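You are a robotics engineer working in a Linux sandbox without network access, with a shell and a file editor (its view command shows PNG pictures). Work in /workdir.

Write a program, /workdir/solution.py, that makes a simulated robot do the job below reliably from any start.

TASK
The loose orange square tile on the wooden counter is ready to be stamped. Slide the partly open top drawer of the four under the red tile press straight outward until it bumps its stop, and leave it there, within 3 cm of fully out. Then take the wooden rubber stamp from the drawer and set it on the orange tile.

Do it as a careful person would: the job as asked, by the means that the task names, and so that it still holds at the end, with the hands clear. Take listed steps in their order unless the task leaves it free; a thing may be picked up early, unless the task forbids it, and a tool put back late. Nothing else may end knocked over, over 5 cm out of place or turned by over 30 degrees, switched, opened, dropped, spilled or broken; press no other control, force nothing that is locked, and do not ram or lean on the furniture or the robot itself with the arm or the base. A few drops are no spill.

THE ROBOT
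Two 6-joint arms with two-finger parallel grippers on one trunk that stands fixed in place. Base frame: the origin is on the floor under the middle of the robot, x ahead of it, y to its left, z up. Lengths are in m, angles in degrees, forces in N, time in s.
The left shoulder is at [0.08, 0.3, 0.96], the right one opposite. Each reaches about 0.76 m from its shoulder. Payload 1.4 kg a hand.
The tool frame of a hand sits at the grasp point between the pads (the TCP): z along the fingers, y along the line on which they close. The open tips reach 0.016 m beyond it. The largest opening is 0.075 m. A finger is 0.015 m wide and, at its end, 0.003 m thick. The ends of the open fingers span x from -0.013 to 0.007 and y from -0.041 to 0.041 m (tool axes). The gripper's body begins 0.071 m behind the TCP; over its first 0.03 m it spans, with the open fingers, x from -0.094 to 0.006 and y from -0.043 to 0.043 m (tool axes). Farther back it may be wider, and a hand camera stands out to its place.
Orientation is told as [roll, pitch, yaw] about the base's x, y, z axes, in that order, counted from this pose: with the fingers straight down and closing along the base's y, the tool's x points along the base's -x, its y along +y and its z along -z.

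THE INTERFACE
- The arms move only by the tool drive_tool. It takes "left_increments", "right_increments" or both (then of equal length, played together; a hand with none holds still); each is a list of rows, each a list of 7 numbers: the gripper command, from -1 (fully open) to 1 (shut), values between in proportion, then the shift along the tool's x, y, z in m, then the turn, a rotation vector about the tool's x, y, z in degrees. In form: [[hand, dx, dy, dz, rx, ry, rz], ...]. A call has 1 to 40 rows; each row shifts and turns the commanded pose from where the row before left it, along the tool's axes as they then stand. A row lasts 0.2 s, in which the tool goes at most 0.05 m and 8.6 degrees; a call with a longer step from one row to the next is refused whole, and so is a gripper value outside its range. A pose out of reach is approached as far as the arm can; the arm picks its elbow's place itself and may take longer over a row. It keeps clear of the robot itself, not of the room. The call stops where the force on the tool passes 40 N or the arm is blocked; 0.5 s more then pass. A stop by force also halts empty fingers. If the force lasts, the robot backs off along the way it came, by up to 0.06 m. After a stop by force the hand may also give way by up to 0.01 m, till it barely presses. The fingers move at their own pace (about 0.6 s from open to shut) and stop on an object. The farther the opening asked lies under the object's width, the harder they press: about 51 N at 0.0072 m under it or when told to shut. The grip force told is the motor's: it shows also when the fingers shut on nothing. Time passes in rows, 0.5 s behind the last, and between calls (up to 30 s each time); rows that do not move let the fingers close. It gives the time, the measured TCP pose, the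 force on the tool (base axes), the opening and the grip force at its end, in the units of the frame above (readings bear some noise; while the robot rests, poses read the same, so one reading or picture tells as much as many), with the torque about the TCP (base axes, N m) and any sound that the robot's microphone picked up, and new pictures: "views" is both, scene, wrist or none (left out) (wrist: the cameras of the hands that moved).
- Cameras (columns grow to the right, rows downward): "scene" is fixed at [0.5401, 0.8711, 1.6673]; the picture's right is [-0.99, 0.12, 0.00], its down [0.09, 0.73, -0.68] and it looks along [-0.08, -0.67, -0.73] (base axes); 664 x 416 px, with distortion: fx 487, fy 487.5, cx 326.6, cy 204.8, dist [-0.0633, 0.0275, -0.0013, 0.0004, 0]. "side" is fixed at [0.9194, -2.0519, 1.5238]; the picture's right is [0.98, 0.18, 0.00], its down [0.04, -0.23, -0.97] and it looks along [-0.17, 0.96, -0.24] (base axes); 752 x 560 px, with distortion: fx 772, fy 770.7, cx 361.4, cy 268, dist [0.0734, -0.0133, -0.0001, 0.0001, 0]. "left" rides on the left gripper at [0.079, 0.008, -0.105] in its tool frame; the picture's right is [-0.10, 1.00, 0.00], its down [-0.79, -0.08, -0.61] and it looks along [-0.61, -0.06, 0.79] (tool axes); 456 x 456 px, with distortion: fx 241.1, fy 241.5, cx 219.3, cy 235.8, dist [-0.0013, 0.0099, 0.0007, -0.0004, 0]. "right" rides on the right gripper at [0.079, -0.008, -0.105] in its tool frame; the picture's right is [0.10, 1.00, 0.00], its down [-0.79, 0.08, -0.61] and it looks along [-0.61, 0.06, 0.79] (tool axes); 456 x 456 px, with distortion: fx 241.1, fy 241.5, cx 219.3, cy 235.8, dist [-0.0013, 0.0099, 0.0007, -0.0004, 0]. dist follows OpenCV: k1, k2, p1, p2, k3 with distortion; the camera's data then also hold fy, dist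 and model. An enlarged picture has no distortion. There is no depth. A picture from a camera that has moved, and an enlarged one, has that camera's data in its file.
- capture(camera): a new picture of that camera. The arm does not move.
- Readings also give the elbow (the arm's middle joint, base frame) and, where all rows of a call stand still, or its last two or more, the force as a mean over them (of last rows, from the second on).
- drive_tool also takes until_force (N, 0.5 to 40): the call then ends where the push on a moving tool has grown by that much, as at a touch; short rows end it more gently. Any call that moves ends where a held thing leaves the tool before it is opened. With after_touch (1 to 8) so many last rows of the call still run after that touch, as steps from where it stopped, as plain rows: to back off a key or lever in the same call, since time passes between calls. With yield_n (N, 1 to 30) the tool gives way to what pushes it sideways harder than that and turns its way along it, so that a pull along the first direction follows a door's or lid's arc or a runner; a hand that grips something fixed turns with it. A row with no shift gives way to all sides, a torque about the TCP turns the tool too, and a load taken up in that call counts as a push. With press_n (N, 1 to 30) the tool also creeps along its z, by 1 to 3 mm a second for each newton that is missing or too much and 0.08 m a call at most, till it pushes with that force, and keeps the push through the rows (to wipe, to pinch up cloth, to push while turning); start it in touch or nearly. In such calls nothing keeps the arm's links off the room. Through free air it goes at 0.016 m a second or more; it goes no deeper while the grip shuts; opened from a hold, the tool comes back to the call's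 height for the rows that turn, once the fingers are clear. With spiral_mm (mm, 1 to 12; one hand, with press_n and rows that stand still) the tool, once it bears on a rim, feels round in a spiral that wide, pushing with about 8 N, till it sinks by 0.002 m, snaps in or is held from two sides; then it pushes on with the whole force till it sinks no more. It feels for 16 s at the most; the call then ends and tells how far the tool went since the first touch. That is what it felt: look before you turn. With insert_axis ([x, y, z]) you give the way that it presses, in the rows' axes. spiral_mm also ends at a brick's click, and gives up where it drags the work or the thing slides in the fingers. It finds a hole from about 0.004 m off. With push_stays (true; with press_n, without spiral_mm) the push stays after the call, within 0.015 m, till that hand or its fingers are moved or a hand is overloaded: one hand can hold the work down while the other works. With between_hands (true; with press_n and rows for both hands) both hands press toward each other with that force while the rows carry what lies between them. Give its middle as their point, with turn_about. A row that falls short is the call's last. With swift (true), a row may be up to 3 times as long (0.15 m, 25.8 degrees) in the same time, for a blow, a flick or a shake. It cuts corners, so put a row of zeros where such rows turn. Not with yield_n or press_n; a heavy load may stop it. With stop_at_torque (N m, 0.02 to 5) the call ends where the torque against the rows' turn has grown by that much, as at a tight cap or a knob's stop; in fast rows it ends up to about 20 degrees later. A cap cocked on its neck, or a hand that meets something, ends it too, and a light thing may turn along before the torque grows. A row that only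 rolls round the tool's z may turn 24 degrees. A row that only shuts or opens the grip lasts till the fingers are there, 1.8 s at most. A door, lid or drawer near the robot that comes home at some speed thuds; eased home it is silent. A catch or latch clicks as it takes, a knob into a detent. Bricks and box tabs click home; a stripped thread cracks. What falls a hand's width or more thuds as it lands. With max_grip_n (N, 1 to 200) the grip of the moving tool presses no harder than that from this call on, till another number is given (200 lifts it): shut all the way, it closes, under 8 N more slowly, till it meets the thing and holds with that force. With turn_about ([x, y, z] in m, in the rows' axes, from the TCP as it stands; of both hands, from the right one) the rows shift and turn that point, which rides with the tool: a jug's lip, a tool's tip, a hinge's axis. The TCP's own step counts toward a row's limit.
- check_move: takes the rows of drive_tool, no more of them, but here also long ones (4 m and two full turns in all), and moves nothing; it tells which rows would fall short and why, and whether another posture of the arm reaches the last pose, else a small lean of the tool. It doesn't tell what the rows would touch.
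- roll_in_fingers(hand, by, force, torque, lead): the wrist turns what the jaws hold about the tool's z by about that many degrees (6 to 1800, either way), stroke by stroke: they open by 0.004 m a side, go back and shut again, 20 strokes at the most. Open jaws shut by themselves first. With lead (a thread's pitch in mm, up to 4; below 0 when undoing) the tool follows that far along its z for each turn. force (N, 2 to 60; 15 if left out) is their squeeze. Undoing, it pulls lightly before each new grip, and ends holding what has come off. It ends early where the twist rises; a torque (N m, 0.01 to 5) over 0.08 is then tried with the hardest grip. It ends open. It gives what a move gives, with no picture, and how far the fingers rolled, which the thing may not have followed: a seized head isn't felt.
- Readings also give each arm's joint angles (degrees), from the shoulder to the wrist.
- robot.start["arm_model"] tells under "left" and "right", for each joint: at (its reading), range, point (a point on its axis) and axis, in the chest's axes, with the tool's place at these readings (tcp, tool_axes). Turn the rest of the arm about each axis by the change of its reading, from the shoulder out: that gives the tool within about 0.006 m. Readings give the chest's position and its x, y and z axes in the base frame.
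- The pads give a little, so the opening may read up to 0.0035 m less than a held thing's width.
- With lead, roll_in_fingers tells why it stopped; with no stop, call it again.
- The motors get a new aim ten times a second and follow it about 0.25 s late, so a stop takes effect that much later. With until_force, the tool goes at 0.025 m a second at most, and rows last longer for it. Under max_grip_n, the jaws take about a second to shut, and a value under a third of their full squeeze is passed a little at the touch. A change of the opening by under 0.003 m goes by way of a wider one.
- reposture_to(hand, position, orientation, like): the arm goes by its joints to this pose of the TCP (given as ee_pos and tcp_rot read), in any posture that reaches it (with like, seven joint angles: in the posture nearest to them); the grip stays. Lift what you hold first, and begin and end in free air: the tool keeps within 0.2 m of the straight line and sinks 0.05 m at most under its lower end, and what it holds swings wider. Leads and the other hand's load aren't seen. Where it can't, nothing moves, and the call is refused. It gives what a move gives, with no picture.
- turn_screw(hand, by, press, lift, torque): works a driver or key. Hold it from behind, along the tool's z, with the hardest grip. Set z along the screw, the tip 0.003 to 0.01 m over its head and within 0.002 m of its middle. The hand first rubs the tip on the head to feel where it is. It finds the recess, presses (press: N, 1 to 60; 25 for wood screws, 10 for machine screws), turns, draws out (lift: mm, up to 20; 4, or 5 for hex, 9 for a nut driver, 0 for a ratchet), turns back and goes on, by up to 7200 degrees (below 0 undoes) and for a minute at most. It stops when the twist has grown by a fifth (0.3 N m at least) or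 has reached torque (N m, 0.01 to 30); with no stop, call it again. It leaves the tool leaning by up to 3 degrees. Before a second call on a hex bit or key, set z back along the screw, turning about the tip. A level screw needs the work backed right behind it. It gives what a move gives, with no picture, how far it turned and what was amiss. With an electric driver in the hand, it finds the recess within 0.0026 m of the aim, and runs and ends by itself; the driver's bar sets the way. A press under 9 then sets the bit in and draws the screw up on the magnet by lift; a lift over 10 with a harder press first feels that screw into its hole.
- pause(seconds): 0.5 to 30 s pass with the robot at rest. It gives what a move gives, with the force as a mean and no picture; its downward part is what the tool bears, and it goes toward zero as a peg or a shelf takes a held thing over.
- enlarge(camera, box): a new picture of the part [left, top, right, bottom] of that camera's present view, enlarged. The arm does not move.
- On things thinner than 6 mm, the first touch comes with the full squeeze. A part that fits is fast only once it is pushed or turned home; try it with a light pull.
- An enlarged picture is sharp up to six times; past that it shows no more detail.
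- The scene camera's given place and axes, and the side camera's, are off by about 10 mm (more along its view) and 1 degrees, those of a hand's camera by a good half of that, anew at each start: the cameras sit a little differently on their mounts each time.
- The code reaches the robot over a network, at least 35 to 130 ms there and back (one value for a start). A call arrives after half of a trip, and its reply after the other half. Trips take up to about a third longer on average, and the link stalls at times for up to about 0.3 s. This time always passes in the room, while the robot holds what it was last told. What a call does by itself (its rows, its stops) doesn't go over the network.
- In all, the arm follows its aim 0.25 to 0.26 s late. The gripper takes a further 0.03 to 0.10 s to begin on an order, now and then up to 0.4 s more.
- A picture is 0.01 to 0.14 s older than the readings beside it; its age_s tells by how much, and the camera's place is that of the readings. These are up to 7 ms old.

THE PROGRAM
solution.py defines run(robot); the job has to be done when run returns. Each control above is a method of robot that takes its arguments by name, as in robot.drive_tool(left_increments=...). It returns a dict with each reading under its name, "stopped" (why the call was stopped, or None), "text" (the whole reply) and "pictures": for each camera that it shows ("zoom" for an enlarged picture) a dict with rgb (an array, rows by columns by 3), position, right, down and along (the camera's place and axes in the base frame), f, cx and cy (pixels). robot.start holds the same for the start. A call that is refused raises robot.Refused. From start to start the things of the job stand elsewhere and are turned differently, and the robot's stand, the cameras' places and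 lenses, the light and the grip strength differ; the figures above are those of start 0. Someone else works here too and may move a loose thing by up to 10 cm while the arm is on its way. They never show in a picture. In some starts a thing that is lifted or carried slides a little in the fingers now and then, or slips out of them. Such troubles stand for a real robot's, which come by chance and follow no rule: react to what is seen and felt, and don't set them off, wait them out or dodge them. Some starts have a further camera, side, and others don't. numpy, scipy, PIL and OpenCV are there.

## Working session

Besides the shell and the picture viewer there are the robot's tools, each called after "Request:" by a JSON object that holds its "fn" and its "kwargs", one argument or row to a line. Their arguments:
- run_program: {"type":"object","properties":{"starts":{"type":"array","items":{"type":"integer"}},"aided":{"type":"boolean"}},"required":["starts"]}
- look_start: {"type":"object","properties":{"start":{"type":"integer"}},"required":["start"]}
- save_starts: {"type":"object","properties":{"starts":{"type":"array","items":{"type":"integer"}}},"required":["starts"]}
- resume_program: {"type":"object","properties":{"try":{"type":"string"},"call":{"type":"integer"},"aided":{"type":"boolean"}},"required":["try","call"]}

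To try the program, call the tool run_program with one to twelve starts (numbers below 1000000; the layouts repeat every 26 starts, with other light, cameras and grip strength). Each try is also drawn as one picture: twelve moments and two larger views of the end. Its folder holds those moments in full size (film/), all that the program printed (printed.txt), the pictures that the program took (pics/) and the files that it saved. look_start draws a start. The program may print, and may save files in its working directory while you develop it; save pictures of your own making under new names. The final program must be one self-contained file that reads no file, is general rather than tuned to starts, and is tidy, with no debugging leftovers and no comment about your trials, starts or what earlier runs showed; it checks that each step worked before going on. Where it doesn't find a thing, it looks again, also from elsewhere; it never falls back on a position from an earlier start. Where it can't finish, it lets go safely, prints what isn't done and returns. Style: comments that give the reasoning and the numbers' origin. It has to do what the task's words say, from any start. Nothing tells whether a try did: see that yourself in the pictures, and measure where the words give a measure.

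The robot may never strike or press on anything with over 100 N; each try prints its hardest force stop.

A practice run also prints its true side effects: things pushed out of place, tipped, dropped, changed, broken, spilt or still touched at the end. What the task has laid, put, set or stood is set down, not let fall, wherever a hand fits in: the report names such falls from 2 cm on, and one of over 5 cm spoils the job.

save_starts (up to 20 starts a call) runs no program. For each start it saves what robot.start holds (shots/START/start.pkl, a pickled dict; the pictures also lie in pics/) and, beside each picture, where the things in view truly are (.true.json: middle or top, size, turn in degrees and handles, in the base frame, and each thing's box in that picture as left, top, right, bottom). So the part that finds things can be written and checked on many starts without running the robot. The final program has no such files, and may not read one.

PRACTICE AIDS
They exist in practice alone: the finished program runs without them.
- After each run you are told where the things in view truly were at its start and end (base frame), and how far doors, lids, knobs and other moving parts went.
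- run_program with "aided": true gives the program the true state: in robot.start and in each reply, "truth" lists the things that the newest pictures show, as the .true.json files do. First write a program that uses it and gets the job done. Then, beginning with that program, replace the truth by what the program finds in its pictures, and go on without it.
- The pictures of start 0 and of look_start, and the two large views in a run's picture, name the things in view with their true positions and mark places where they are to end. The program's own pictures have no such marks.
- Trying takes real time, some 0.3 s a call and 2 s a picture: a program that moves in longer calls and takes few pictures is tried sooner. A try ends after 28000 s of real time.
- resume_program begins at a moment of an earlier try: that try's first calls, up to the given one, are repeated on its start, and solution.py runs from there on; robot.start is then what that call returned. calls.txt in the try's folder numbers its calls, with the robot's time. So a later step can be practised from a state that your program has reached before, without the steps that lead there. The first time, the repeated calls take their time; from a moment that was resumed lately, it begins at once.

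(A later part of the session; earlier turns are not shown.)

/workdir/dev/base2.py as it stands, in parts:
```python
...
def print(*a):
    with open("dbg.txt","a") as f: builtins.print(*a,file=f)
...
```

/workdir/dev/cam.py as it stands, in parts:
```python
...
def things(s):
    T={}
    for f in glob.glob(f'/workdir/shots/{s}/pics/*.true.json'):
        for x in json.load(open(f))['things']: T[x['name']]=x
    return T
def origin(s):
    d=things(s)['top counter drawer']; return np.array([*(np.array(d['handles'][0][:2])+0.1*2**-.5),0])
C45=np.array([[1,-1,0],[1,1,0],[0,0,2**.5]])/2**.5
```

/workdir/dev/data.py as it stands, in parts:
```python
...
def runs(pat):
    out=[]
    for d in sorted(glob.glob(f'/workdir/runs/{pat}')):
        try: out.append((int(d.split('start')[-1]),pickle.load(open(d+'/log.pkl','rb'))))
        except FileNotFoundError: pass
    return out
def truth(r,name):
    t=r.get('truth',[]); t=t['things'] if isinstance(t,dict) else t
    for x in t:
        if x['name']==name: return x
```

```bash
cd /workdir; cat dev/k2.py; cat dev/base2.py; cat dev/e3.py; cat dev/cam.py; cat dev/data.py; cat dev/mont.py
```

```text
from p1 import *
def turns(axis,a): return Rotation.from_rotvec(np.multiply.outer(np.atleast_1d(a),axis)).as_matrix()
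def apply(R,v): return (R@v[...,None])[...,0]
def angle(a,b,axis): return np.arctan2(np.cross(a,b)@axis,(a*b).sum(-1)-(a@axis)*(b@axis))
def pointing(az,pit,roll=0):
    e=np.stack(np.broadcast_arrays(az,np.asarray(pit)-90,-np.asarray(roll)),-1)
    return Rotation.from_euler('ZYZ',e,degrees=True).as_matrix()@np.diag([-1.,1,-1])
class Kin:
    def __init__(s,start,hand):
        m=start['arm_model'][hand]; idx=[0,1,3,4,5,6]
        C=np.array(start['chest axes']).T; c=np.array(start['chest position'])
        s.at=np.radians(m['at'])[idx]; s.rng=np.radians(m['range'])[idx]
        s.pt=np.array(m['point'])[idx]@C.T+c; s.ax=unit(np.array(m['axis'])[idx]@C.T)
        s.tcp=C@m['tcp']+c; s.R=Rotation.from_matrix(C@np.array(m['tool_axes']).T).as_matrix()
        s.wrist=s.pt[5]+s.ax[5]*((s.pt[4]-s.pt[5])@s.ax[5])
    def fk(s,q):
        q=np.atleast_2d(q); R=np.eye(3); t=np.zeros(3); P=[]
        for i in range(6):
            P.append(np.broadcast_to(apply(R,s.pt[i])+t,(len(q),3))); R=R@turns(s.ax[i],q[:,i]-s.at[i]); t=P[-1]-apply(R,s.pt[i])
        return apply(R,s.tcp)+t,R@s.R,np.stack(P,1)
    def ik(s,p,R):
        P,A=s.pt,s.ax; n=A[1]; R=R.reshape(-1,3,3)
        w=p+R@(s.R.T@(s.wrist-s.tcp))-P[0]; q0=angle(s.wrist-P[0],w,A[0]); T=turns(A[0],-q0); w=apply(T,w)+P[0]; R=T@R
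        th=angle(s.wrist-P[3],R[...,2],n); d=w-turns(n,th)@(s.wrist-P[3])-P[1]
        a,b=P[2]-P[1],P[3]-P[2]; cos=((d*d).sum(-1)-a@a-b@b)/(2*np.sqrt((a@a)*(b@b)))
        q2=np.arccos(np.clip(cos,-1,1))-angle(a,b,n); q1=angle(a+turns(n,q2)@b,d,n)
        R=turns(n,-th)@R; q4=angle(s.R[:,2],R[...,2],A[4]); q5=angle(s.R[:,0],(turns(A[4],-q4)@R)[...,0],A[5])
        q=s.at+np.stack([q0,q1,q2,th-q1-q2,q4,q5],-1); q=(q+np.pi)%(2*np.pi)-np.pi
        return q,np.where(np.abs(cos)<1,np.degrees(np.minimum(q-s.rng[:,0],s.rng[:,1]-q).min(-1)),-1)
def skin(P,step=0.012):
    from scipy.spatial import ConvexHull
    out=[]
    for i,j in {tuple(sorted((t[k],t[k-1]))) for t in ConvexHull(P).simplices for k in range(3)}:
        out.append(np.linspace(P[i],P[j],int(np.linalg.norm(P[i]-P[j])/step)+2))
    X=np.vstack(out); return X[np.unique(np.round(X/0.005),axis=0,return_index=True)[1]]
def hand_balls(half):
    F=np.vstack([skin(np.array([(0.005,0,0.016),(0.005,0.002,0.016),(-0.005,0.001,0.016),(-0.025,0,-0.008),(-0.025,0.004,-0.008),(0.006,0.006,-0.01),(0.006,0,-0.01)])),
      skin(np.array([(-0.025,0,-0.008),(-0.025,0.004,-0.008),(0.006,0.006,-0.01),(0.006,0,-0.01),(-0.045,0,-0.033),(-0.045,0.012,-0.033),(0.006,0.022,-0.05),(0.006,0,-0.05),(-0.045,0.022,-0.05)])),
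      skin(np.array([(-0.045,0,-0.033),(-0.045,0.012,-0.033),(-0.088,0,-0.05),(-0.088,0.022,-0.05),(-0.088,0.022,-0.066),(0.006,0.022,-0.066),(0.006,0.022,-0.05),(0.006,0,-0.066)]),0.02)])+[0,half,0]
    X=np.vstack([F,F*[1,-1,1],skin(grid([-0.094,0.006],[-0.046,0.046],[-0.06,-0.09]),0.02)])
    B=[(-0.044,0,z,0.032) for z in np.arange(-0.1,-0.21,-0.02)]+[(x,0,-0.12,0.007) for x in np.arange(-0.01,0.08,0.015)]+[(0.087,0,-0.115,0.021)]
    return np.vstack([np.c_[X,np.zeros(len(X))],B])
def solids(o):
    return np.array([((-0.002,0.62),(-1.5,0.28),(0.871,0.91)),((0.04,0.62),(-1.5,0.279),(0,0.73)),((0.04,0.62),(-1.5,-0.24),(0,0.88)),((0.04,0.62),(0.24,0.279),(0,0.88)),
      ((0.039-o,0.057-o),(-0.258,0.258),(0.728,0.867)),((0.057-o,0.55-o),(0.213,0.24),(0.74,0.837)),((0.057-o,0.55-o),(-0.24,-0.213),(0.74,0.837)),((0.54-o,0.56-o),(-0.23,0.23),(0.74,0.837)),((0.05-o,0.55-o),(-0.23,0.23),(0.74,0.759)),
      ((0.123,0.38),(-0.036,0.133),(0.91,0.94)),((0.14,0.26),(-0.008,0.112),(0.98,1.005)),((0.168,0.35),(0.0,0.082),(0.91,1.19))])
def gap(X,S):
    d=np.abs(X[...,None,:3]-S.mean(-1))-(S[...,1]-S[...,0])/2
    return np.linalg.norm(np.maximum(d,0),axis=-1)+np.minimum(d.max(-1),0)-X[...,None,3]
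def hand_gap(p,R,B,S):
    X=np.asarray(p)[...,None,:]+B[:,:3]@np.swapaxes(R,-1,-2); X=np.concatenate([X,np.broadcast_to(B[:,3:],X.shape[:-1]+(1,))],-1).astype(np.float32)
    return np.concatenate([gap(x,S.astype(np.float32)).min((-1,-2)) for x in np.array_split(X.reshape(-1,*X.shape[-2:]),X.size//200000+1)])
import numpy as np, pickle, cv2
from scipy.spatial.transform import Rotation as Rot
np.set_printoptions(precision=3,suppress=True,linewidth=200)
R0=np.diag([-1.,1,-1]); UP=np.array([0,0,1.])
def rotv(v): return cv2.Rodrigues(np.array(v,float))[0]
def logR(R): return Rot.from_matrix(R).as_rotvec()
def R_of(rpy): return Rot.from_euler('xyz',rpy,degrees=True).as_matrix()@R0
def Rz(az,pit,roll=0):
    az,pit=np.radians([az,pit]); z=np.array([np.cos(az)*np.cos(pit),np.sin(az)*np.cos(pit),-np.sin(pit)]); y=np.array([-np.sin(az),np.cos(az),0])
    return np.c_[np.cross(y,z),y,z]@rotv([0,0,np.radians(roll)])
LOG=[]
import builtins
def print(*a):
    with open("dbg.txt","a") as f: builtins.print(*a,file=f)
class Arm:
    def __init__(s,robot,hand):
        s.robot=robot; s.hand=hand; start=robot.start; s.read(start); s.g=-1.
        m=start['arm_model'][hand]; idx=[0,1,3,4,5,6]
        C=np.array(start['chest axes']).T; c=np.array(start['chest position'])
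        s.at=np.radians(np.array(m['at'])[idx]); s.rng=np.radians(np.array(m['range'])[idx])
        s.pt=np.array(m['point'])[idx]@C.T+c; s.ax=np.array(m['axis'])[idx]@C.T; s.ax/=np.linalg.norm(s.ax,axis=1)[:,None]
        s.tcp=C@np.array(m['tcp'])+c; s.Rt=Rot.from_matrix(C@np.array(m['tool_axes']).T).as_matrix()
    def fk(s,q):
        R=np.eye(3);t=np.zeros(3);P=[];A=[]
        for i in range(6):
            P.append(R@s.pt[i]+t);A.append(R@s.ax[i])
            r=rotv(s.ax[i]*(q[i]-s.at[i])); t=R@(s.pt[i]-r@s.pt[i])+t; R=R@r
        return R@s.tcp+t,R@s.Rt,np.array(P),np.array(A)
    def ik(s,p,R,q0=None):
        q=(s.at if q0 is None else q0).copy()
        for it in range(40):
            pp,RR,P,A=s.fk(q)
            e=np.r_[p-pp,0.3*logR(R@RR.T)]
            if np.linalg.norm(e)<1e-4: break
            J=np.vstack([np.cross(A,pp-P).T,0.3*A.T])
            dq=np.linalg.solve(J.T@J+1e-4*np.eye(6),J.T@e); dq*=min(1,0.3/abs(dq).max())
            q=np.clip(q+dq,s.rng[:,0],s.rng[:,1])
        return q,np.linalg.norm(e)
    def margin(s,q): return np.degrees(np.min(np.r_[q-s.rng[:,0],s.rng[:,1]-q,q[2]-np.radians(15)]))
    def read(s,r):
        s.r=r; s.p=np.array(r[s.hand+'_ee_pos']); s.R=R_of(r[s.hand+'_tcp_rot']); s.q=np.radians(np.array(r[s.hand+'_joint angles'])[[0,1,3,4,5,6]])
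    def play(s,poses,g=None,views='none',still=0,tag='',**kw):
        s.g=s.g if g is None else g
        rows=[[float(s.g),*map(float,a[1].T@(b[0]-a[0])),*map(float,np.degrees(logR(a[1].T@b[1])))] for a,b in zip(poses,poses[1:])]+[[s.g,0,0,0,0,0,0]]*still
        while rows:
            r=s.robot.drive_tool(**{s.hand+'_increments':rows[:40]},views=views if len(rows)<=40 else 'none',**kw); rows=rows[40:]
            if r['stopped']: break
        s.read(r); p,R=poses[-1]
        print(tag,s.hand,'t',r['time_s'],'got',s.p,'err',s.p-p,'rot err',np.degrees(logR(s.R@R.T)).round(1),'F',r[s.hand+'_force'],'w',r[s.hand+'_width'],'q',np.degrees(s.q).round(),r['stopped'])
        LOG.append((tag,r))
        return r
    def line(s,p,R=None,step=0.035,ang=7,**kw):
        R=s.R if R is None else R; rv=logR(s.R.T@R)
        n=max(1,int(np.ceil(max(np.linalg.norm(p-s.p)/step,np.degrees(np.linalg.norm(rv))/ang))))
        return s.play([(s.p+(p-s.p)*i/n,s.R@rotv(rv*i/n)) for i in range(n+1)],**kw)
    def swing(s,p,R,**kw):
        q,e=s.ik(np.array(p),R,s.q); assert e<0.002,(p,e)
        for n in range(1,200):
            P=[s.fk(s.q+(q-s.q)*i/n)[:2] for i in range(n+1)]
            if all(np.linalg.norm(a[0]-b[0])<0.04 and np.linalg.norm(logR(a[1].T@b[1]))<0.13 for a,b in zip(P,P[1:])): break
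        return s.play(P,**kw)
def save(): pickle.dump(LOG,open('log.pkl','wb'))
def truth(r,name):
    t=r['truth']; t=t['things'] if isinstance(t,dict) else t
    for x in t:
        if x['name']==name: return x
def run(robot):
    LOG.append(('start',robot.start))
    L=Arm(robot,'left'); Rr=Arm(robot,'right')
    d=truth(robot.start,'top counter drawer'); h=np.array(d['handles'][0]); inn=-np.array(d['axis']); inn/=np.linalg.norm(inn); left=np.cross(UP,inn)
    try:
        L.line(L.p+[-0.03,0.01,0.12],tag='Lup')
        L.swing([0.42,0.30,1.10],Rz(-5,52),views='wrist',tag='L1',still=1)
        Rr.swing([0.42,-0.2,0.98],Rz(35,48),views='wrist',tag='R1',still=1)
        best=None
        for az in (45,35):
          for pit in (20,25,30,35):
            for off in (0,-0.03):
                R=Rz(az,pit,90); q=None; m=99
                for dd in (0.39,0.2,0):
                    q,e=Rr.ik(h+left*off-inn*dd,R,q); m=min(m,Rr.margin(q) if e<0.001 else -1)
                sc=min(m,20)-abs(az-45)*0.5-abs(pit-25)*0.1+off*30
                if best is None or sc>best[0]: best=(sc,m,az,pit,off)
        print('plan',best); _,_,az,pit,off=best
        R=Rz(az,pit,90); z=R[:,2]; g=h+left*off
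        Rr.swing(g-z*0.15,R,views='wrist',tag='R2',still=1)
        Rr.line(g-z*0.06,R,views='wrist',tag='R3',g=-0.5,still=1)
        Rr.line(g+z*0.003,R,step=0.015,tag='R4',until_force=15)
        r=Rr.line(Rr.p,g=1,still=4,tag='R5',views='wrist'); p0=Rr.p
        r=Rr.line(Rr.p-inn*0.34,step=0.015,tag='pull',yield_n=8)
        r=Rr.line(Rr.p-inn*0.08,step=0.005,tag='pull',until_force=15); print('pulled',np.linalg.norm(Rr.p-p0))
        r=Rr.line(Rr.p,g=-0.5,still=3,tag='open')
        r=Rr.line(Rr.p-z*0.04,tag='back',step=0.02)
        r=Rr.line(Rr.p+UP*0.13,tag='up',step=0.03)
        Rr.swing([0.36,-0.33,1.08],Rz(30,55),views='wrist',tag='R6',still=1,g=-1)
        o=h+inn*0.1
        L.swing([o[0]-0.27,o[1]+0.07,1.05],Rz(-15,58),views='both',tag='L2',still=1)
        r=L.swing([o[0]-0.25,o[1]-0.04,0.98],Rz(5,55),views='wrist',tag='L3',still=1)
    finally: save()
import numpy as np, cv2, pickle, json, glob
class Cam:
    def __init__(s,p):
        s.rgb=p['rgb']; s.p=np.array(p['position'],float); s.R=np.c_[p['right'],p['down'],p['along']]
        u,_,vt=np.linalg.svd(s.R); s.R=u@vt
        s.K=np.array([[p['f'],0,p['cx']],[0,p.get('fy',p['f']),p['cy']],[0,0,1.]]); s.d=np.array(p.get('dist',[0]*5),float)
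    def proj(s,X):
        Y=(np.atleast_2d(X)-s.p)@s.R
        return cv2.projectPoints(Y.reshape(-1,1,3).astype(float),np.zeros(3),np.zeros(3),s.K,s.d)[0].reshape(-1,2)
    def ray(s,uv):
        n=cv2.undistortPoints(np.array(uv,float).reshape(-1,1,2),s.K,s.d).reshape(-1,2)
        r=np.c_[n,np.ones(len(n))]@s.R.T; return r/np.linalg.norm(r,axis=1)[:,None]
    def onz(s,uv,z):
        r=s.ray(uv); return s.p+r*((z-s.p[2])/r[:,2])[:,None]
def start(s): return pickle.load(open(f'/workdir/shots/{s}/start.pkl','rb'))
def things(s):
    T={}
    for f in glob.glob(f'/workdir/shots/{s}/pics/*.true.json'):
        for x in json.load(open(f))['things']: T[x['name']]=x
    return T
def origin(s):
    d=things(s)['top counter drawer']; return np.array([*(np.array(d['handles'][0][:2])+0.1*2**-.5),0])
C45=np.array([[1,-1,0],[1,1,0],[0,0,2**.5]])/2**.5
import pickle,glob,re,numpy as np,sys
sys.path.insert(0,'/workdir/dev')
from cam import *
def runs(pat):
    out=[]
    for d in sorted(glob.glob(f'/workdir/runs/{pat}')):
        try: out.append((int(d.split('start')[-1]),pickle.load(open(d+'/log.pkl','rb'))))
        except FileNotFoundError: pass
    return out
def truth(r,name):
    t=r.get('truth',[]); t=t['things'] if isinstance(t,dict) else t
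    for x in t:
        if x['name']==name: return x
import cv2,numpy as np,sys,glob,os
def mont(files,out,cols=4,size=456):
    ims=[]
    for f in files:
        im=cv2.imread(f) if isinstance(f,str) else f
        s=size/max(im.shape[:2]); im=cv2.resize(im,None,fx=s,fy=s,interpolation=cv2.INTER_AREA if s<1 else cv2.INTER_CUBIC)
        c=np.zeros((size,size,3),np.uint8); c[:im.shape[0],:im.shape[1]]=im[:size,:size]
        if isinstance(f,str): cv2.putText(c,'/'.join(f.split('/')[-3::2])[:-4],(3,14),0,0.5,(0,255,0),1)
        ims.append(c)
    while len(ims)%cols: ims.append(ims[0]*0)
    cv2.imwrite(out,np.vstack([np.hstack(ims[i:i+cols]) for i in range(0,len(ims),cols)]))
if __name__=='__main__': mont(sys.argv[3:],'/workdir/dev/v.png',int(sys.argv[1]),int(sys.argv[2]))
```

```bash
cd /workdir; ls runs; ls runs/005_start*|head -30; cat dev/t9.py dev/t10.py dev/t11.py; cat dev/t7.py
```

```text
003_start2
004_start2
005_start0
005_start25
006_start1
006_start10
006_start11
006_start12
006_start13
006_start14
006_start15
006_start17
006_start18
006_start19
006_start3
006_start4
007_start20
007_start22
007_start23
007_start8
runs/005_start0:
calls.txt
film
film.png
log.pkl
pics
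printed.txt
solution.py

runs/005_start25:
calls.txt
film
film.png
log.pkl
pics
printed.txt
solution.py
import sys,pickle; sys.path.insert(0,'/workdir/dev')
from p1 import *; from mont import mont
ALL=pickle.load(open('dev/views.pkl','rb'))
def ortho(tags,plane,val,ra,rb,N=660):
    a=np.linspace(*ra,N); b=np.linspace(*rb,N); res=abs(a[1]-a[0])
    A,B=np.meshgrid(a,b); V=np.full_like(A,val)
    X={'u':np.stack([V,A,B],-1),'z':np.stack([B,A,V],-1),'v':np.stack([A,V,B],-1)}[plane]
    S=0;W=1e-6
    for v in ALL:
        if v.tag not in tags: continue
        Y=(X-v.cf)@v.Rf; uv=v.pix(Y).astype(np.float32)
        w=cv2.remap(v.free.astype(np.float32),uv[...,0],uv[...,1],cv2.INTER_LINEAR)*(Y[...,2]>0.02)
        S=S+w[...,None]*cv2.remap(v.rgb[:,:,::-1].copy(),uv[...,0],uv[...,1],cv2.INTER_CUBIC); W=W+w
    im=(S/W[...,None]).astype(np.uint8).copy()
    for t in np.arange(-2,2,0.05):
        i=np.argmin(abs(a-t))
        if abs(a[i]-t)<res: cv2.line(im,(i,0),(i,12),(0,0,255),1); cv2.putText(im,'%d'%round(t*100),(i-8,24),0,0.35,(255,0,0),1)
        i=np.argmin(abs(b-t))
        if abs(b[i]-t)<res: cv2.line(im,(0,i),(12,i),(0,0,255),1); cv2.putText(im,'%d'%round(t*100),(14,i+4),0,0.35,(255,0,0),1)
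    return im
mont([ortho(['R1'],'u',0.03,(0.35,-0.85),(1.2,0)),ortho(['R1'],'u',-0.07,(0.33,-0.33),(1.06,0.4)),ortho(['L1'],'z',0.91,(0.4,-0.26),(0.5,-0.16)),
 ortho(['L2'],'z',0.759,(0.33,-0.33),(0.16,-0.5)),ortho(['R6'],'z',0.84,(0.33,-0.33),(0.16,-0.5)),ortho(['L1'],'v',0.085,(0.5,-0.16),(1.36,0.7))],'dev/v.png',3,660)
import sys,pickle; sys.path.insert(0,'/workdir/dev')
from p1 import *; from mont import mont
np.set_printoptions(precision=4,suppress=True,linewidth=200)
ALL=[v for v in pickle.load(open('dev/views.pkl','rb')) if v.tag!='start']
for v in ALL:
    v.free&=cv2.erode((v.rgb.max(2)>0).astype(np.uint8),np.ones((5,5),np.uint8))>0
    v.E=edge_maps(v,v.Rf).astype(np.float16); v.op=0.475 if v.tag in('L2','L3','R6') else 0.1; v.Rn,v.cn=v.Rf,v.cf
M=dict(M)
for it in range(7):
    sg=[1.5,1.2,1,1,0.8,0.8,0.8][it]
    if it:
      for v in ALL: v.Rn,v.cn,v.sc,v.n=fit_pose(v,v.E.astype(np.float32),v.Rf,v.cf,v.op,M)
      print(it,'score',np.mean([v.sc for v in ALL]).round(4),{t:(np.mean([v.cn-v.cf for v in ALL if v.tag==t],0)*1000).round(1).tolist() for t in ('L1','L2','L3','R1','R2','R3','R6')})
    ds=np.arange(-0.012,0.0121,0.0005) if it<0 else np.arange(-0.005,0.0051,0.0005); tot={p:np.zeros(len(ds)) for p in M}
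    base={o:model(o,M)[0] for o in (0.1,0.475)}
    dL={p:{o:(model(o,{**M,p:M[p]+1})[0]-base[o]) for o in base} for p in M}
    for v in ALL:
        Eb=blur(v.E.astype(np.float32),sg); X,k,(i,t)=edge_points(v,v.Rn,v.cn,v.op,M)
        for p in M:
            D=dL[p][v.op]; d=D[i,0]+t[:,None]*(D[i,1]-D[i,0]); d[np.arange(len(k)),k]=0; m=np.abs(d).sum(1)>1e-6
            if m.any(): tot[p]+=strength(v,Eb,X[m]+ds[:,None,None]*d[m],k[m],v.Rn,v.cn).sum(-1)
    for p in M:
        if tot[p].max()>0: M[p]=round(M[p]+ds[tot[p].argmax()]*(0.7 if it<3 else 1),4)
print({k:float(x) for k,x in M.items()})
for t in ('L1','L2','L3','R1','R2','R3','R6'):
    V=[v for v in ALL if v.tag==t]; print(t,'std',np.std([v.cn-v.cf for v in V],0),'max',np.abs([v.cn-v.cf for v in V]).max(0),'rot',np.degrees(np.std([turn_of(v.Rn@v.Rf.T) for v in V],0)).round(2),'sc',np.min([v.sc for v in V]).round(3),np.mean([v.sc for v in V]).round(3),np.mean([v.n for v in V]))
mont([overlay(v,v.Rn,v.cn,v.op,M,2) for v in ALL if v.s==4 and v.tag!='R3'],'dev/v.png',3,660)
for v in ALL: del v.E
pickle.dump((M,ALL),open('dev/views2.pkl','wb'))
import sys,pickle; sys.path.insert(0,'/workdir/dev')
from data import *; from k2 import *; from mont import mont
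np.set_printoptions(precision=4,suppress=True,linewidth=200)
M,_=pickle.load(open('dev/views2.pkl','rb'))
st=start(2); K=Kin(st,'left'); q=K.at+np.random.uniform(-.5,.5,(5,6)); p,R,P=K.fk(q); print(np.abs(K.ik(p,R)[0]-q).max(), pointing(20,30,10)[:,2], len(hand_balls(0.03)))
from base2 import Rz; print(np.abs(Rz(20,30,10)-pointing(20,30,10)).max())
L0=pickle.load(open('runs/003_start2/log.pkl','rb')); L=pickle.load(open('runs/004_start2/log.pkl','rb'))
t,_=find_mount([View(r['pictures']['left'],r,'left') for tag,r in L0[:3]]); o=origin(2)
a=np.radians(np.arange(-8,8.1,1.6)); dR=Rotation.from_rotvec(grid(a,a,a)).as_matrix(); ims=[]
for i in range(0,8,2):
    r=L[i][1]; v=View(r['pictures']['left'],r,'left'); v.set_mount(t); R,_,_=room_rotation(v,dR@C45.T@v.R); c=C45.T@(v.tcp-o)+R@v.mR.T@t
    R,c,sc,n=fit_pose(v,edge_maps(v,R),R,c,0.4747,M); T=R@v.mR.T; p=c-T@t
    print(sc,n,'tcp',p,'read',C45.T@(v.tcp-o),'gap',hand_gap(p,T,hand_balls(0.0375),solids(0.475)),np.degrees(turn_of(C45@R@v.R.T)))
    z=View(L[i+1][1]['pictures']['zoom']); s=C45.T@(np.array([0.671,0.092,0.759])-o); d=unit((s-c)*[1,1,0]); e=np.cross(UP,d)
    A,B=np.meshgrid(np.arange(-0.04,0.04,0.0002),np.arange(0.085,-0.015,-0.0002)); uv=z.pix((s+A[...,None]*e+B[...,None]*UP-c)@R).astype(np.float32)
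    im=cv2.remap(z.rgb[:,:,::-1].copy(),uv[...,0],uv[...,1],cv2.INTER_CUBIC); im[25::50,::3]=255; im[::3,::50]=255; ims.append(im)
mont(ims,'dev/v.png',4,500)
import sys; sys.path.insert(0,'/workdir/dev')
from data import *; from kin import *; from mont import mont
np.set_printoptions(precision=4,suppress=True,linewidth=200)
TIP=np.array([0.005,0,0.016])
IN=[];OUT=[];mids=[];sil=[]
for s,L in runs('00[567]_*'):
    for h in ('left','right'):
        pics=[r['pictures'][h] for t,r in L if t in ('start','L1','R1','L2','L3','R6','R2') and h in r['pictures']]
        g=np.max([cv2.GaussianBlur(p['rgb'].astype(np.float32).max(2),(0,0),0.5) for p in pics],0)
        g4=cv2.resize(g,None,fx=4,fy=4,interpolation=cv2.INTER_LINEAR)
        roi=g[150:260,110:350]; th=(np.percentile(roi,3)+np.percentile(roi,50))/2
        n,lab=cv2.connectedComponents((g4<th).astype(np.uint8)); m=lab==np.bincount(lab[1500:,600:1200].ravel())[1:].argmax()+1
        st=L[0][1]; c=Cam(st['pictures'][h]); R=R_of(st[h+'_tcp_rot']); t=[]
        for x0,x1 in ((400,888),(888,1440)):
            ys,xs=np.nonzero(m[:,x0:x1]); top=ys.min(); k=ys<=top+3; t.append([xs[k].mean()+x0,top])
        f=lambda p:(np.array(p,float)+0.5)/4-0.5
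        r=c.ray(f(t))@R; o=R.T@(c.p-st[h+'_ee_pos'])
        k=np.linalg.lstsq(np.c_[-r[0],r[1]],[0,0.078,0],rcond=None)[0]; mid=(r[0]*k[0]+r[1]*k[1])/2; mids.append(o+mid); o=TIP-mid
        cs=max(cv2.findContours(m.astype(np.uint8),cv2.RETR_EXTERNAL,cv2.CHAIN_APPROX_NONE)[0],key=len)[:,0]
        rr=c.ray(f(cs))@R; sil.append((h,o+rr*((0.008-o[0])/rr[:,0])[:,None]))
        for (tx,ty),sg in zip(t,(-1,1)):
            a=[];b=[]
            for y in range(int(ty)+2,int(ty)+420,4):
                row=m[y]; x=888
                if row[x]: break
                while 0<x<1823 and not row[x]: x+=sg
                a.append([x,y])
                while 0<x<1823 and row[x]: x+=sg
                b.append([x,y])
            ra=c.ray(f(a))@R; rb=c.ray(f(b))@R
            IN.append(o+ra*((sg*0.0375-o[1])/ra[:,1])[:,None]); X=o+rb*((0.006-o[0])/rb[:,0])[:,None]; X[:,1]*=sg; OUT.append(X)
print(np.mean(mids,0),np.median(mids,0),np.std(mids,0))
im=np.full((700,1500,3),255,np.uint8)
for X in IN:
    for p in X: cv2.circle(im,(int(450+p[0]*5000),int(120-p[2]*5000)),1,(255,0,0),-1)
for X in OUT:
    for p in X: cv2.circle(im,(int(400+p[1]*5000),int(120-p[2]*5000)),1,(0,0,255),-1)
for h,X in sil[:16]:
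    for p in X[::6]: cv2.circle(im,(int(1170+p[1]*4000),int(120-p[2]*4000)),1,(0,160,0) if h=='left' else (160,0,160),-1)
cv2.imwrite('dev/v.png',im)
I=np.vstack(IN);O=np.vstack(OUT)
for x in (-0.002,-0.005,-0.008,-0.011,-0.014,-0.018,-0.022,-0.026,-0.03,-0.04): k=abs(I[:,0]-x)<0.001; print('in',x,np.percentile(I[k,2],[25,50,75]) if k.any() else '')
for z in (0.014,0.01,0.005,0,-0.005,-0.01,-0.015,-0.02,-0.03,-0.04,-0.05): k=abs(O[:,2]-z)<0.001; print('out',z,np.percentile(O[k,1],[25,50,75]) if k.any() else '')
```

```bash
cd /workdir/dev; python -c "
from cam import *
for s in range(26):
    T=things(s); o=origin(s)
    st=[v for k,v in T.items() if 'stamp' in k]; ti=[v for k,v in T.items() if 'orange' in k]
    if s==0: print(json.dumps(T,indent=0)[:200].replace('\n',' '), list(T))
    f=lambda x:(C45.T@(np.array(x)-o)).round(3)
    print(s,o.round(3),[(f(x.get('middle',x.get('top')))-[.375,0,0],x.get('turn'),x.get('size')) for x in st],[(f(x.get('middle',x.get('top'))),x.get('turn')) for x in ti])
"
```

```text
{ "top counter drawer": { "name": "top counter drawer", "centre": [ 0.784, 0.242, 0.779 ], "handles": [ [ 0.61, 0.069, 0.796 ] ], "moves": "slides", "axis": [ -0.71, -0.71, 0.0 ], "now": 0.1, "shut_op ['top counter drawer', 'rubber stamp', 'terracotta tile', 'round-end wooden modelling tool', 'pointed wooden modelling tool', 'press ram', 'pencil']Traceback (most recent call last):
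  File "<string>", line 8, in <module>
    print(s,o.round(3),[(f(x.get('middle',x.get('top')))-[.375,0,0],x.get('turn'),x.get('size')) for x in st],[(f(x.get('middle',x.get('top'))),x.get('turn')) for x in ti])
                         ~^^^^^^^^^^^^^^^^^^^^^^^^^^^^^^
  File "<string>", line 7, in <lambda>
    f=lambda x:(C45.T@(np.array(x)-o)).round(3)
                       ~~~~~~~~~~~^~
TypeError: unsupported operand type(s) for -: 'NoneType' and 'float'
```

```bash
cd /workdir/dev; python -c "
from cam import *
T=things(0); print(T['rubber stamp']); print(T['terracotta tile']); print(T['top counter drawer'])
from data import *
for s,L in runs('005_start0'):
    for tag,r in L: print(tag,[t['name'] for t in (r['truth']['things'] if isinstance(r.get('truth'),dict) else r.get('truth',[]))], truth(r,'rubber stamp'))
"; cat /workdir/runs/005_start0/printed.txt
```

```text
{'name': 'rubber stamp', 'centre': [0.957, 0.362, 0.795], 'size': [0.05, 0.028, 0.071], 'yaw': 34.0, 'tilt': 0, 'foot_top_z': [0.759, 0.83]}
{'name': 'terracotta tile', 'centre': [0.627, 0.407, 0.915], 'size': [0.11, 0.11, 0.011], 'yaw': -14.0, 'tilt': 0, 'foot_top_z': [0.91, 0.921], 'box': [307, 410, 451, 476]}
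{'name': 'top counter drawer', 'centre': [0.784, 0.242, 0.779], 'handles': [[0.61, 0.069, 0.796]], 'moves': 'slides', 'axis': [-0.71, -0.71, 0.0], 'now': 0.1, 'shut_open': [0.0, 0.475], 'box': [18, 200, 276, 454]}
start ['top counter drawer', 'rubber stamp', 'terracotta tile', 'round-end wooden modelling tool', 'pointed wooden modelling tool', 'press ram', 'pencil'] {'name': 'rubber stamp', 'centre': [0.957, 0.362, 0.795], 'size': [0.05, 0.028, 0.071], 'yaw': 34.0, 'tilt': 0, 'foot_top_z': [0.759, 0.83]}
Lup ['top counter drawer', 'rubber stamp', 'terracotta tile', 'press ram'] {'name': 'rubber stamp', 'centre': [0.957, 0.362, 0.795], 'size': [0.05, 0.028, 0.071], 'yaw': 34.0, 'tilt': 0, 'foot_top_z': [0.759, 0.83]}
L1 ['top counter drawer', 'rubber stamp', 'terracotta tile', 'press ram'] {'name': 'rubber stamp', 'centre': [0.957, 0.362, 0.795], 'size': [0.05, 0.028, 0.071], 'yaw': 34.0, 'tilt': 0, 'foot_top_z': [0.759, 0.83]}
R1 ['top counter drawer', 'rubber stamp', 'terracotta tile', 'press ram'] {'name': 'rubber stamp', 'centre': [0.957, 0.362, 0.795], 'size': [0.05, 0.028, 0.071], 'yaw': 34.0, 'tilt': 0, 'foot_top_z': [0.759, 0.83]}
R2 ['top counter drawer', 'rubber stamp', 'terracotta tile', 'pencil', 'press ram', 'ruler'] {'name': 'rubber stamp', 'centre': [0.957, 0.362, 0.795], 'size': [0.05, 0.028, 0.071], 'yaw': 34.0, 'tilt': 0, 'foot_top_z': [0.759, 0.83]}
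R3 ['top counter drawer', 'terracotta tile', 'pencil', 'ruler', 'press ram', 'slant-end wooden modelling tool', 'pointed wooden modelling tool', 'second counter drawer'] None
R4 ['top counter drawer', 'terracotta tile', 'pencil', 'ruler', 'slant-end wooden modelling tool', 'pointed wooden modelling tool', 'press ram', 'second counter drawer', 'round-end wooden modelling tool'] None
R5 ['top counter drawer', 'terracotta tile', 'pencil', 'ruler', 'slant-end wooden modelling tool', 'pointed wooden modelling tool', 'press ram', 'second counter drawer', 'round-end wooden modelling tool'] None
pull ['top counter drawer', 'terracotta tile', 'pencil', 'ruler', 'slant-end wooden modelling tool', 'round-end wooden modelling tool', 'pointed wooden modelling tool', 'press ram'] None
pull ['top counter drawer', 'terracotta tile', 'pencil', 'ruler', 'slant-end wooden modelling tool', 'round-end wooden modelling tool', 'pointed wooden modelling tool', 'press ram'] None
open ['top counter drawer', 'terracotta tile', 'pencil', 'ruler', 'slant-end wooden modelling tool', 'round-end wooden modelling tool', 'pointed wooden modelling tool', 'press ram'] None
back ['top counter drawer', 'terracotta tile', 'pencil', 'ruler', 'round-end wooden modelling tool', 'press ram', 'pointed wooden modelling tool', 'slant-end wooden modelling tool'] None
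up ['top counter drawer', 'terracotta tile', 'pencil', 'round-end wooden modelling tool', 'ruler', 'press ram', 'pointed wooden modelling tool', 'slant-end wooden modelling tool'] None
R6 ['top counter drawer', 'rubber stamp', 'terracotta tile', 'round-end wooden modelling tool', 'press ram', 'pointed wooden modelling tool', 'slant-end wooden modelling tool', 'pencil'] {'name': 'rubber stamp', 'centre': [0.692, 0.097, 0.795], 'size': [0.05, 0.028, 0.071], 'yaw': 34.0, 'tilt': 0, 'foot_top_z': [0.759, 0.83]}
L2 ['top counter drawer', 'rubber stamp', 'terracotta tile', 'round-end wooden modelling tool', 'pointed wooden modelling tool', 'slant-end wooden modelling tool', 'press ram', 'pencil'] {'name': 'rubber stamp', 'centre': [0.692, 0.097, 0.795], 'size': [0.05, 0.028, 0.071], 'yaw': 34.0, 'tilt': 0, 'foot_top_z': [0.759, 0.83]}
L3 ['top counter drawer', 'rubber stamp', 'terracotta tile', 'round-end wooden modelling tool', 'pointed wooden modelling tool', 'slant-end wooden modelling tool', 'pencil', 'ruler', 'press ram'] {'name': 'rubber stamp', 'centre': [0.692, 0.097, 0.795], 'size': [0.05, 0.028, 0.071], 'yaw': 34.0, 'tilt': 0, 'foot_top_z': [0.759, 0.83]}
Lup left t 1.4 got [0.368 0.311 0.999] err [-0.    -0.002 -0.006] rot err [ 0.   0.8 -0. ] F [-1.5, -1.1, -2.1] w 0.075 q [-2. 18. 79. 83. 90. -2.] None
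L1 left t 3.4 got [0.419 0.303 1.105] err [-0.001  0.003  0.005] rot err [ 0.1 -0.3  0.5] F [6.5, -1.0, 5.6] w 0.075 q [-2. -2. 83. 61. 86. -5.] None
R1 right t 5.8 got [ 0.421 -0.202  0.978] err [ 0.001 -0.002 -0.002] rot err [-0.2  0.6 -0.7] F [2.1, 0.3, 1.0] w 0.0751 q [ 10.  -3. 114.  30.  74. -18.] None
plan (18.1, np.float64(20.3010050420214), 45, 35, -0.03)
R2 right t 9.2 got [ 0.542 -0.038  0.888] err [-0.002  0.001  0.006] rot err [-0.1 -1.   0.3] F [-1.8, -0.2, 1.0] w 0.0751 q [ 18.  36. 104. -12.  68.  73.] None
R3 right t 10.6 got [0.597 0.015 0.835] err [0.    0.002 0.005] rot err [ 0.4 -0.8  0.4] F [-5.7, -2.5, 1.0] w 0.0559 q [ 22.  55.  82. -11.  71.  76.] None
R4 right t 13.8 got [0.634 0.049 0.793] err [ 0.001 -0.001 -0.001] rot err [ 0.1 -0.1  0.4] F [-8.2, -3.9, 1.7] w 0.0559 q [24. 71. 59. -3. 72. 77.] None
R5 right t 16.0 got [0.636 0.05  0.796] err [0.002 0.001 0.003] rot err [ 1.6  1.9 -1.8] F [-2.4, -1.0, 1.7] w 0.0109 q [23. 71. 58. -3. 72. 80.] None
pull right t 21.3 got [ 0.401 -0.192  0.794] err [ 0.006 -0.001 -0.002] rot err [0.2 0.2 0. ] F [3.4, 5.0, -0.8] w 0.0108 q [ -4.  32. 146. -40.  51.  59.] None
pull right t 24.3 got [ 0.372 -0.22   0.795] err [0.028 0.028 0.   ] rot err [0.2 0.3 0.1] F [-1.4, 1.1, -0.8] w 0.0108 q [-11.  29. 151. -37.  46.  52.] stopped in row 12 (right hand): the force on the tool changed by as much as was asked; the commanded pose now lies on the row's line, as far along as the tool got
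pulled 0.3773503544453086
open right t 26.1 got [ 0.372 -0.221  0.794] err [-0.    -0.001 -0.   ] rot err [-0.1 -0.1 -0. ] F [-0.2, 1.3, 0.9] w 0.0566 q [-12.  29. 151. -37.  46.  52.] None
back right t 27.1 got [ 0.351 -0.244  0.815] err [ 0.002  0.    -0.002] rot err [-0.1  0.3 -0.1] F [3.9, 0.5, -5.0] w 0.0566 q [-18.  20. 153. -25.  43.  44.] None
up right t 28.8 got [ 0.347 -0.244  0.942] err [-0.003  0.    -0.003] rot err [ 0.2  0.4 -0.1] F [1.2, 1.0, -2.8] w 0.0566 q [-18. -10. 142.  17.  43.  44.] None
R6 right t 32.0 got [ 0.358 -0.331  1.086] err [-0.002 -0.001  0.006] rot err [ 0.2 -1.  -0. ] F [-2.0, 0.7, -2.2] w 0.075 q [-14.  -8.  91.  69.  66. -38.] None
L2 left t 33.4 got [0.409 0.209 1.054] err [-0.002 -0.     0.004] rot err [-0.3 -0.5 -0.2] F [-2.6, 1.2, -0.3] w 0.075 q [14.  0. 90. 56. 89. -1.] None
L3 left t 35.1 got [0.431 0.1   0.98 ] err [-0.     0.001 -0.   ] rot err [ 0.1  0.2 -0.2] F [-0.3, -0.2, 0.4] w 0.075 q [ 33.  15.  91.  46. 111.  33.] None
```

```bash
cd /workdir/dev; python -c "
from cam import *
for s in range(26):
    T=things(s); o=origin(s)
    st=T.get('rubber stamp'); ti=T.get('terracotta tile')
    f=lambda x:(C45.T@(np.array(x)-o)).round(3)
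    print(s,o.round(3)[:2],(f(st['centre'])-[.375,0,0]).round(3)[:2] if st else None,st and st['yaw'],st and st['size'],'| tile',f(ti['centre'])[:2],ti['yaw'], ti['centre'][:2])
"
```

```text
0 [0.681 0.14 ] [-0.022 -0.038] 34.0 [0.05, 0.028, 0.071] | tile [0.151 0.227] -14.0 [0.627, 0.407]
1 [0.681 0.14 ] None None None | tile [0.112 0.229] -52.0 [0.598, 0.381]
2 [0.681 0.069] [0.009 0.023] -31.0 [0.05, 0.028, 0.071] | tile [0.051 0.143] 138.0 [0.616, 0.206]
3 [0.752 0.14 ] [-0.182  0.021] 89.0 [0.05, 0.028, 0.071] | tile [0.121 0.213] 146.0 [0.687, 0.376]
4 [0.717 0.104] None None None | tile [0.1   0.211] 72.0 [0.638, 0.324]
5 [0.681 0.14 ] [-0.085  0.015] 30.0 [0.05, 0.028, 0.071] | tile [0.158 0.216] 130.0 [0.64, 0.404]
6 [0.681 0.14 ] [-0.077 -0.037] 13.0 [0.05, 0.028, 0.071] | tile [0.123 0.228] -43.0 [0.607, 0.388]
7 [0.681 0.14 ] [-0.1    0.139] -105.0 [0.05, 0.028, 0.071] | tile [0.144 0.211] 111.0 [0.633, 0.391]
8 [0.717 0.104] [-0.012 -0.005] 145.0 [0.05, 0.028, 0.071] | tile [0.174 0.223] -153.0 [0.682, 0.385]
9 [0.717 0.104] [-0.11   0.058] -77.0 [0.05, 0.028, 0.071] | tile [0.088 0.199] -28.0 [0.638, 0.307]
10 [0.717 0.034] None None None | tile [0.106 0.224] -29.0 [0.633, 0.267]
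11 [0.681 0.14 ] None None None | tile [0.19  0.212] 158.0 [0.665, 0.424]
12 [0.752 0.069] None None None | tile [0.052 0.169] 106.0 [0.669, 0.225]
13 [0.717 0.104] None None None | tile [0.055 0.213] 157.0 [0.605, 0.293]
14 [0.717 0.175] None None None | tile [0.114 0.227] 171.0 [0.637, 0.416]
15 [0.787 0.104] None None None | tile [0.147 0.225] 66.0 [0.732, 0.367]
16 [0.681 0.14 ] [-0.113 -0.004] 161.0 [0.05, 0.028, 0.071] | tile [0.141 0.22 ] 126.0 [0.625, 0.395]
17 [0.717 0.175] None None None | tile [0.058 0.216] 36.0 [0.605, 0.368]
18 [0.717 0.175] None None None | tile [0.067 0.204] -170.0 [0.62, 0.366]
19 [0.681 0.069] None None None | tile [0.132 0.238] 134.0 [0.606, 0.33]
20 [0.681 0.14 ] None None None | tile [0.065 0.159] 42.0 [0.614, 0.298]
21 [0.752 0.14 ] [-0.141  0.168] 162.0 [0.05, 0.028, 0.071] | tile [0.13 0.23] -60.0 [0.681, 0.394]
22 [0.717 0.104] None None None | tile [0.045 0.083] -45.0 [0.69, 0.194]
23 [0.681 0.069] None None None | tile [0.062 0.224] -59.0 [0.566, 0.271]
24 [0.717 0.034] [-0.056  0.081] -63.0 [0.05, 0.028, 0.071] | tile [0.051 0.181] 100.0 [0.625, 0.198]
25 [0.787 0.104] [-0.071 -0.019] 37.0 [0.05, 0.028, 0.071] | tile [0.073 0.231] -48.0 [0.675, 0.318]
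```

```bash
cd /workdir; ls runs/006_start4/pics; python dev/mont.py 3 600 runs/006_start4/pics/*left*.png  runs/006_start4/pics/*side*.png | head
```

```text
000_left.json
000_left.png
000_right.json
000_right.png
000_scene.json
000_scene.png
000_side.json
000_side.png
002_left.json
002_left.png
003_right.json
003_right.png
005_right.json
005_right.png
006_right.json
006_right.png
009_right.json
009_right.png
017_right.json
017_right.png
018_left.json
018_left.png
018_scene.json
018_scene.png
019_left.json
019_left.png
```

```bash
cd /workdir; python dev/mont.py 3 620 runs/006_start4/pics/002_left.png runs/006_start4/pics/018_left.png runs/006_start4/pics/019_left.png runs/006_start4/pics/017_right.png runs/006_start4/pics/018_scene.png runs/006_start4/pics/000_side.png
```

```text
(no output)
```

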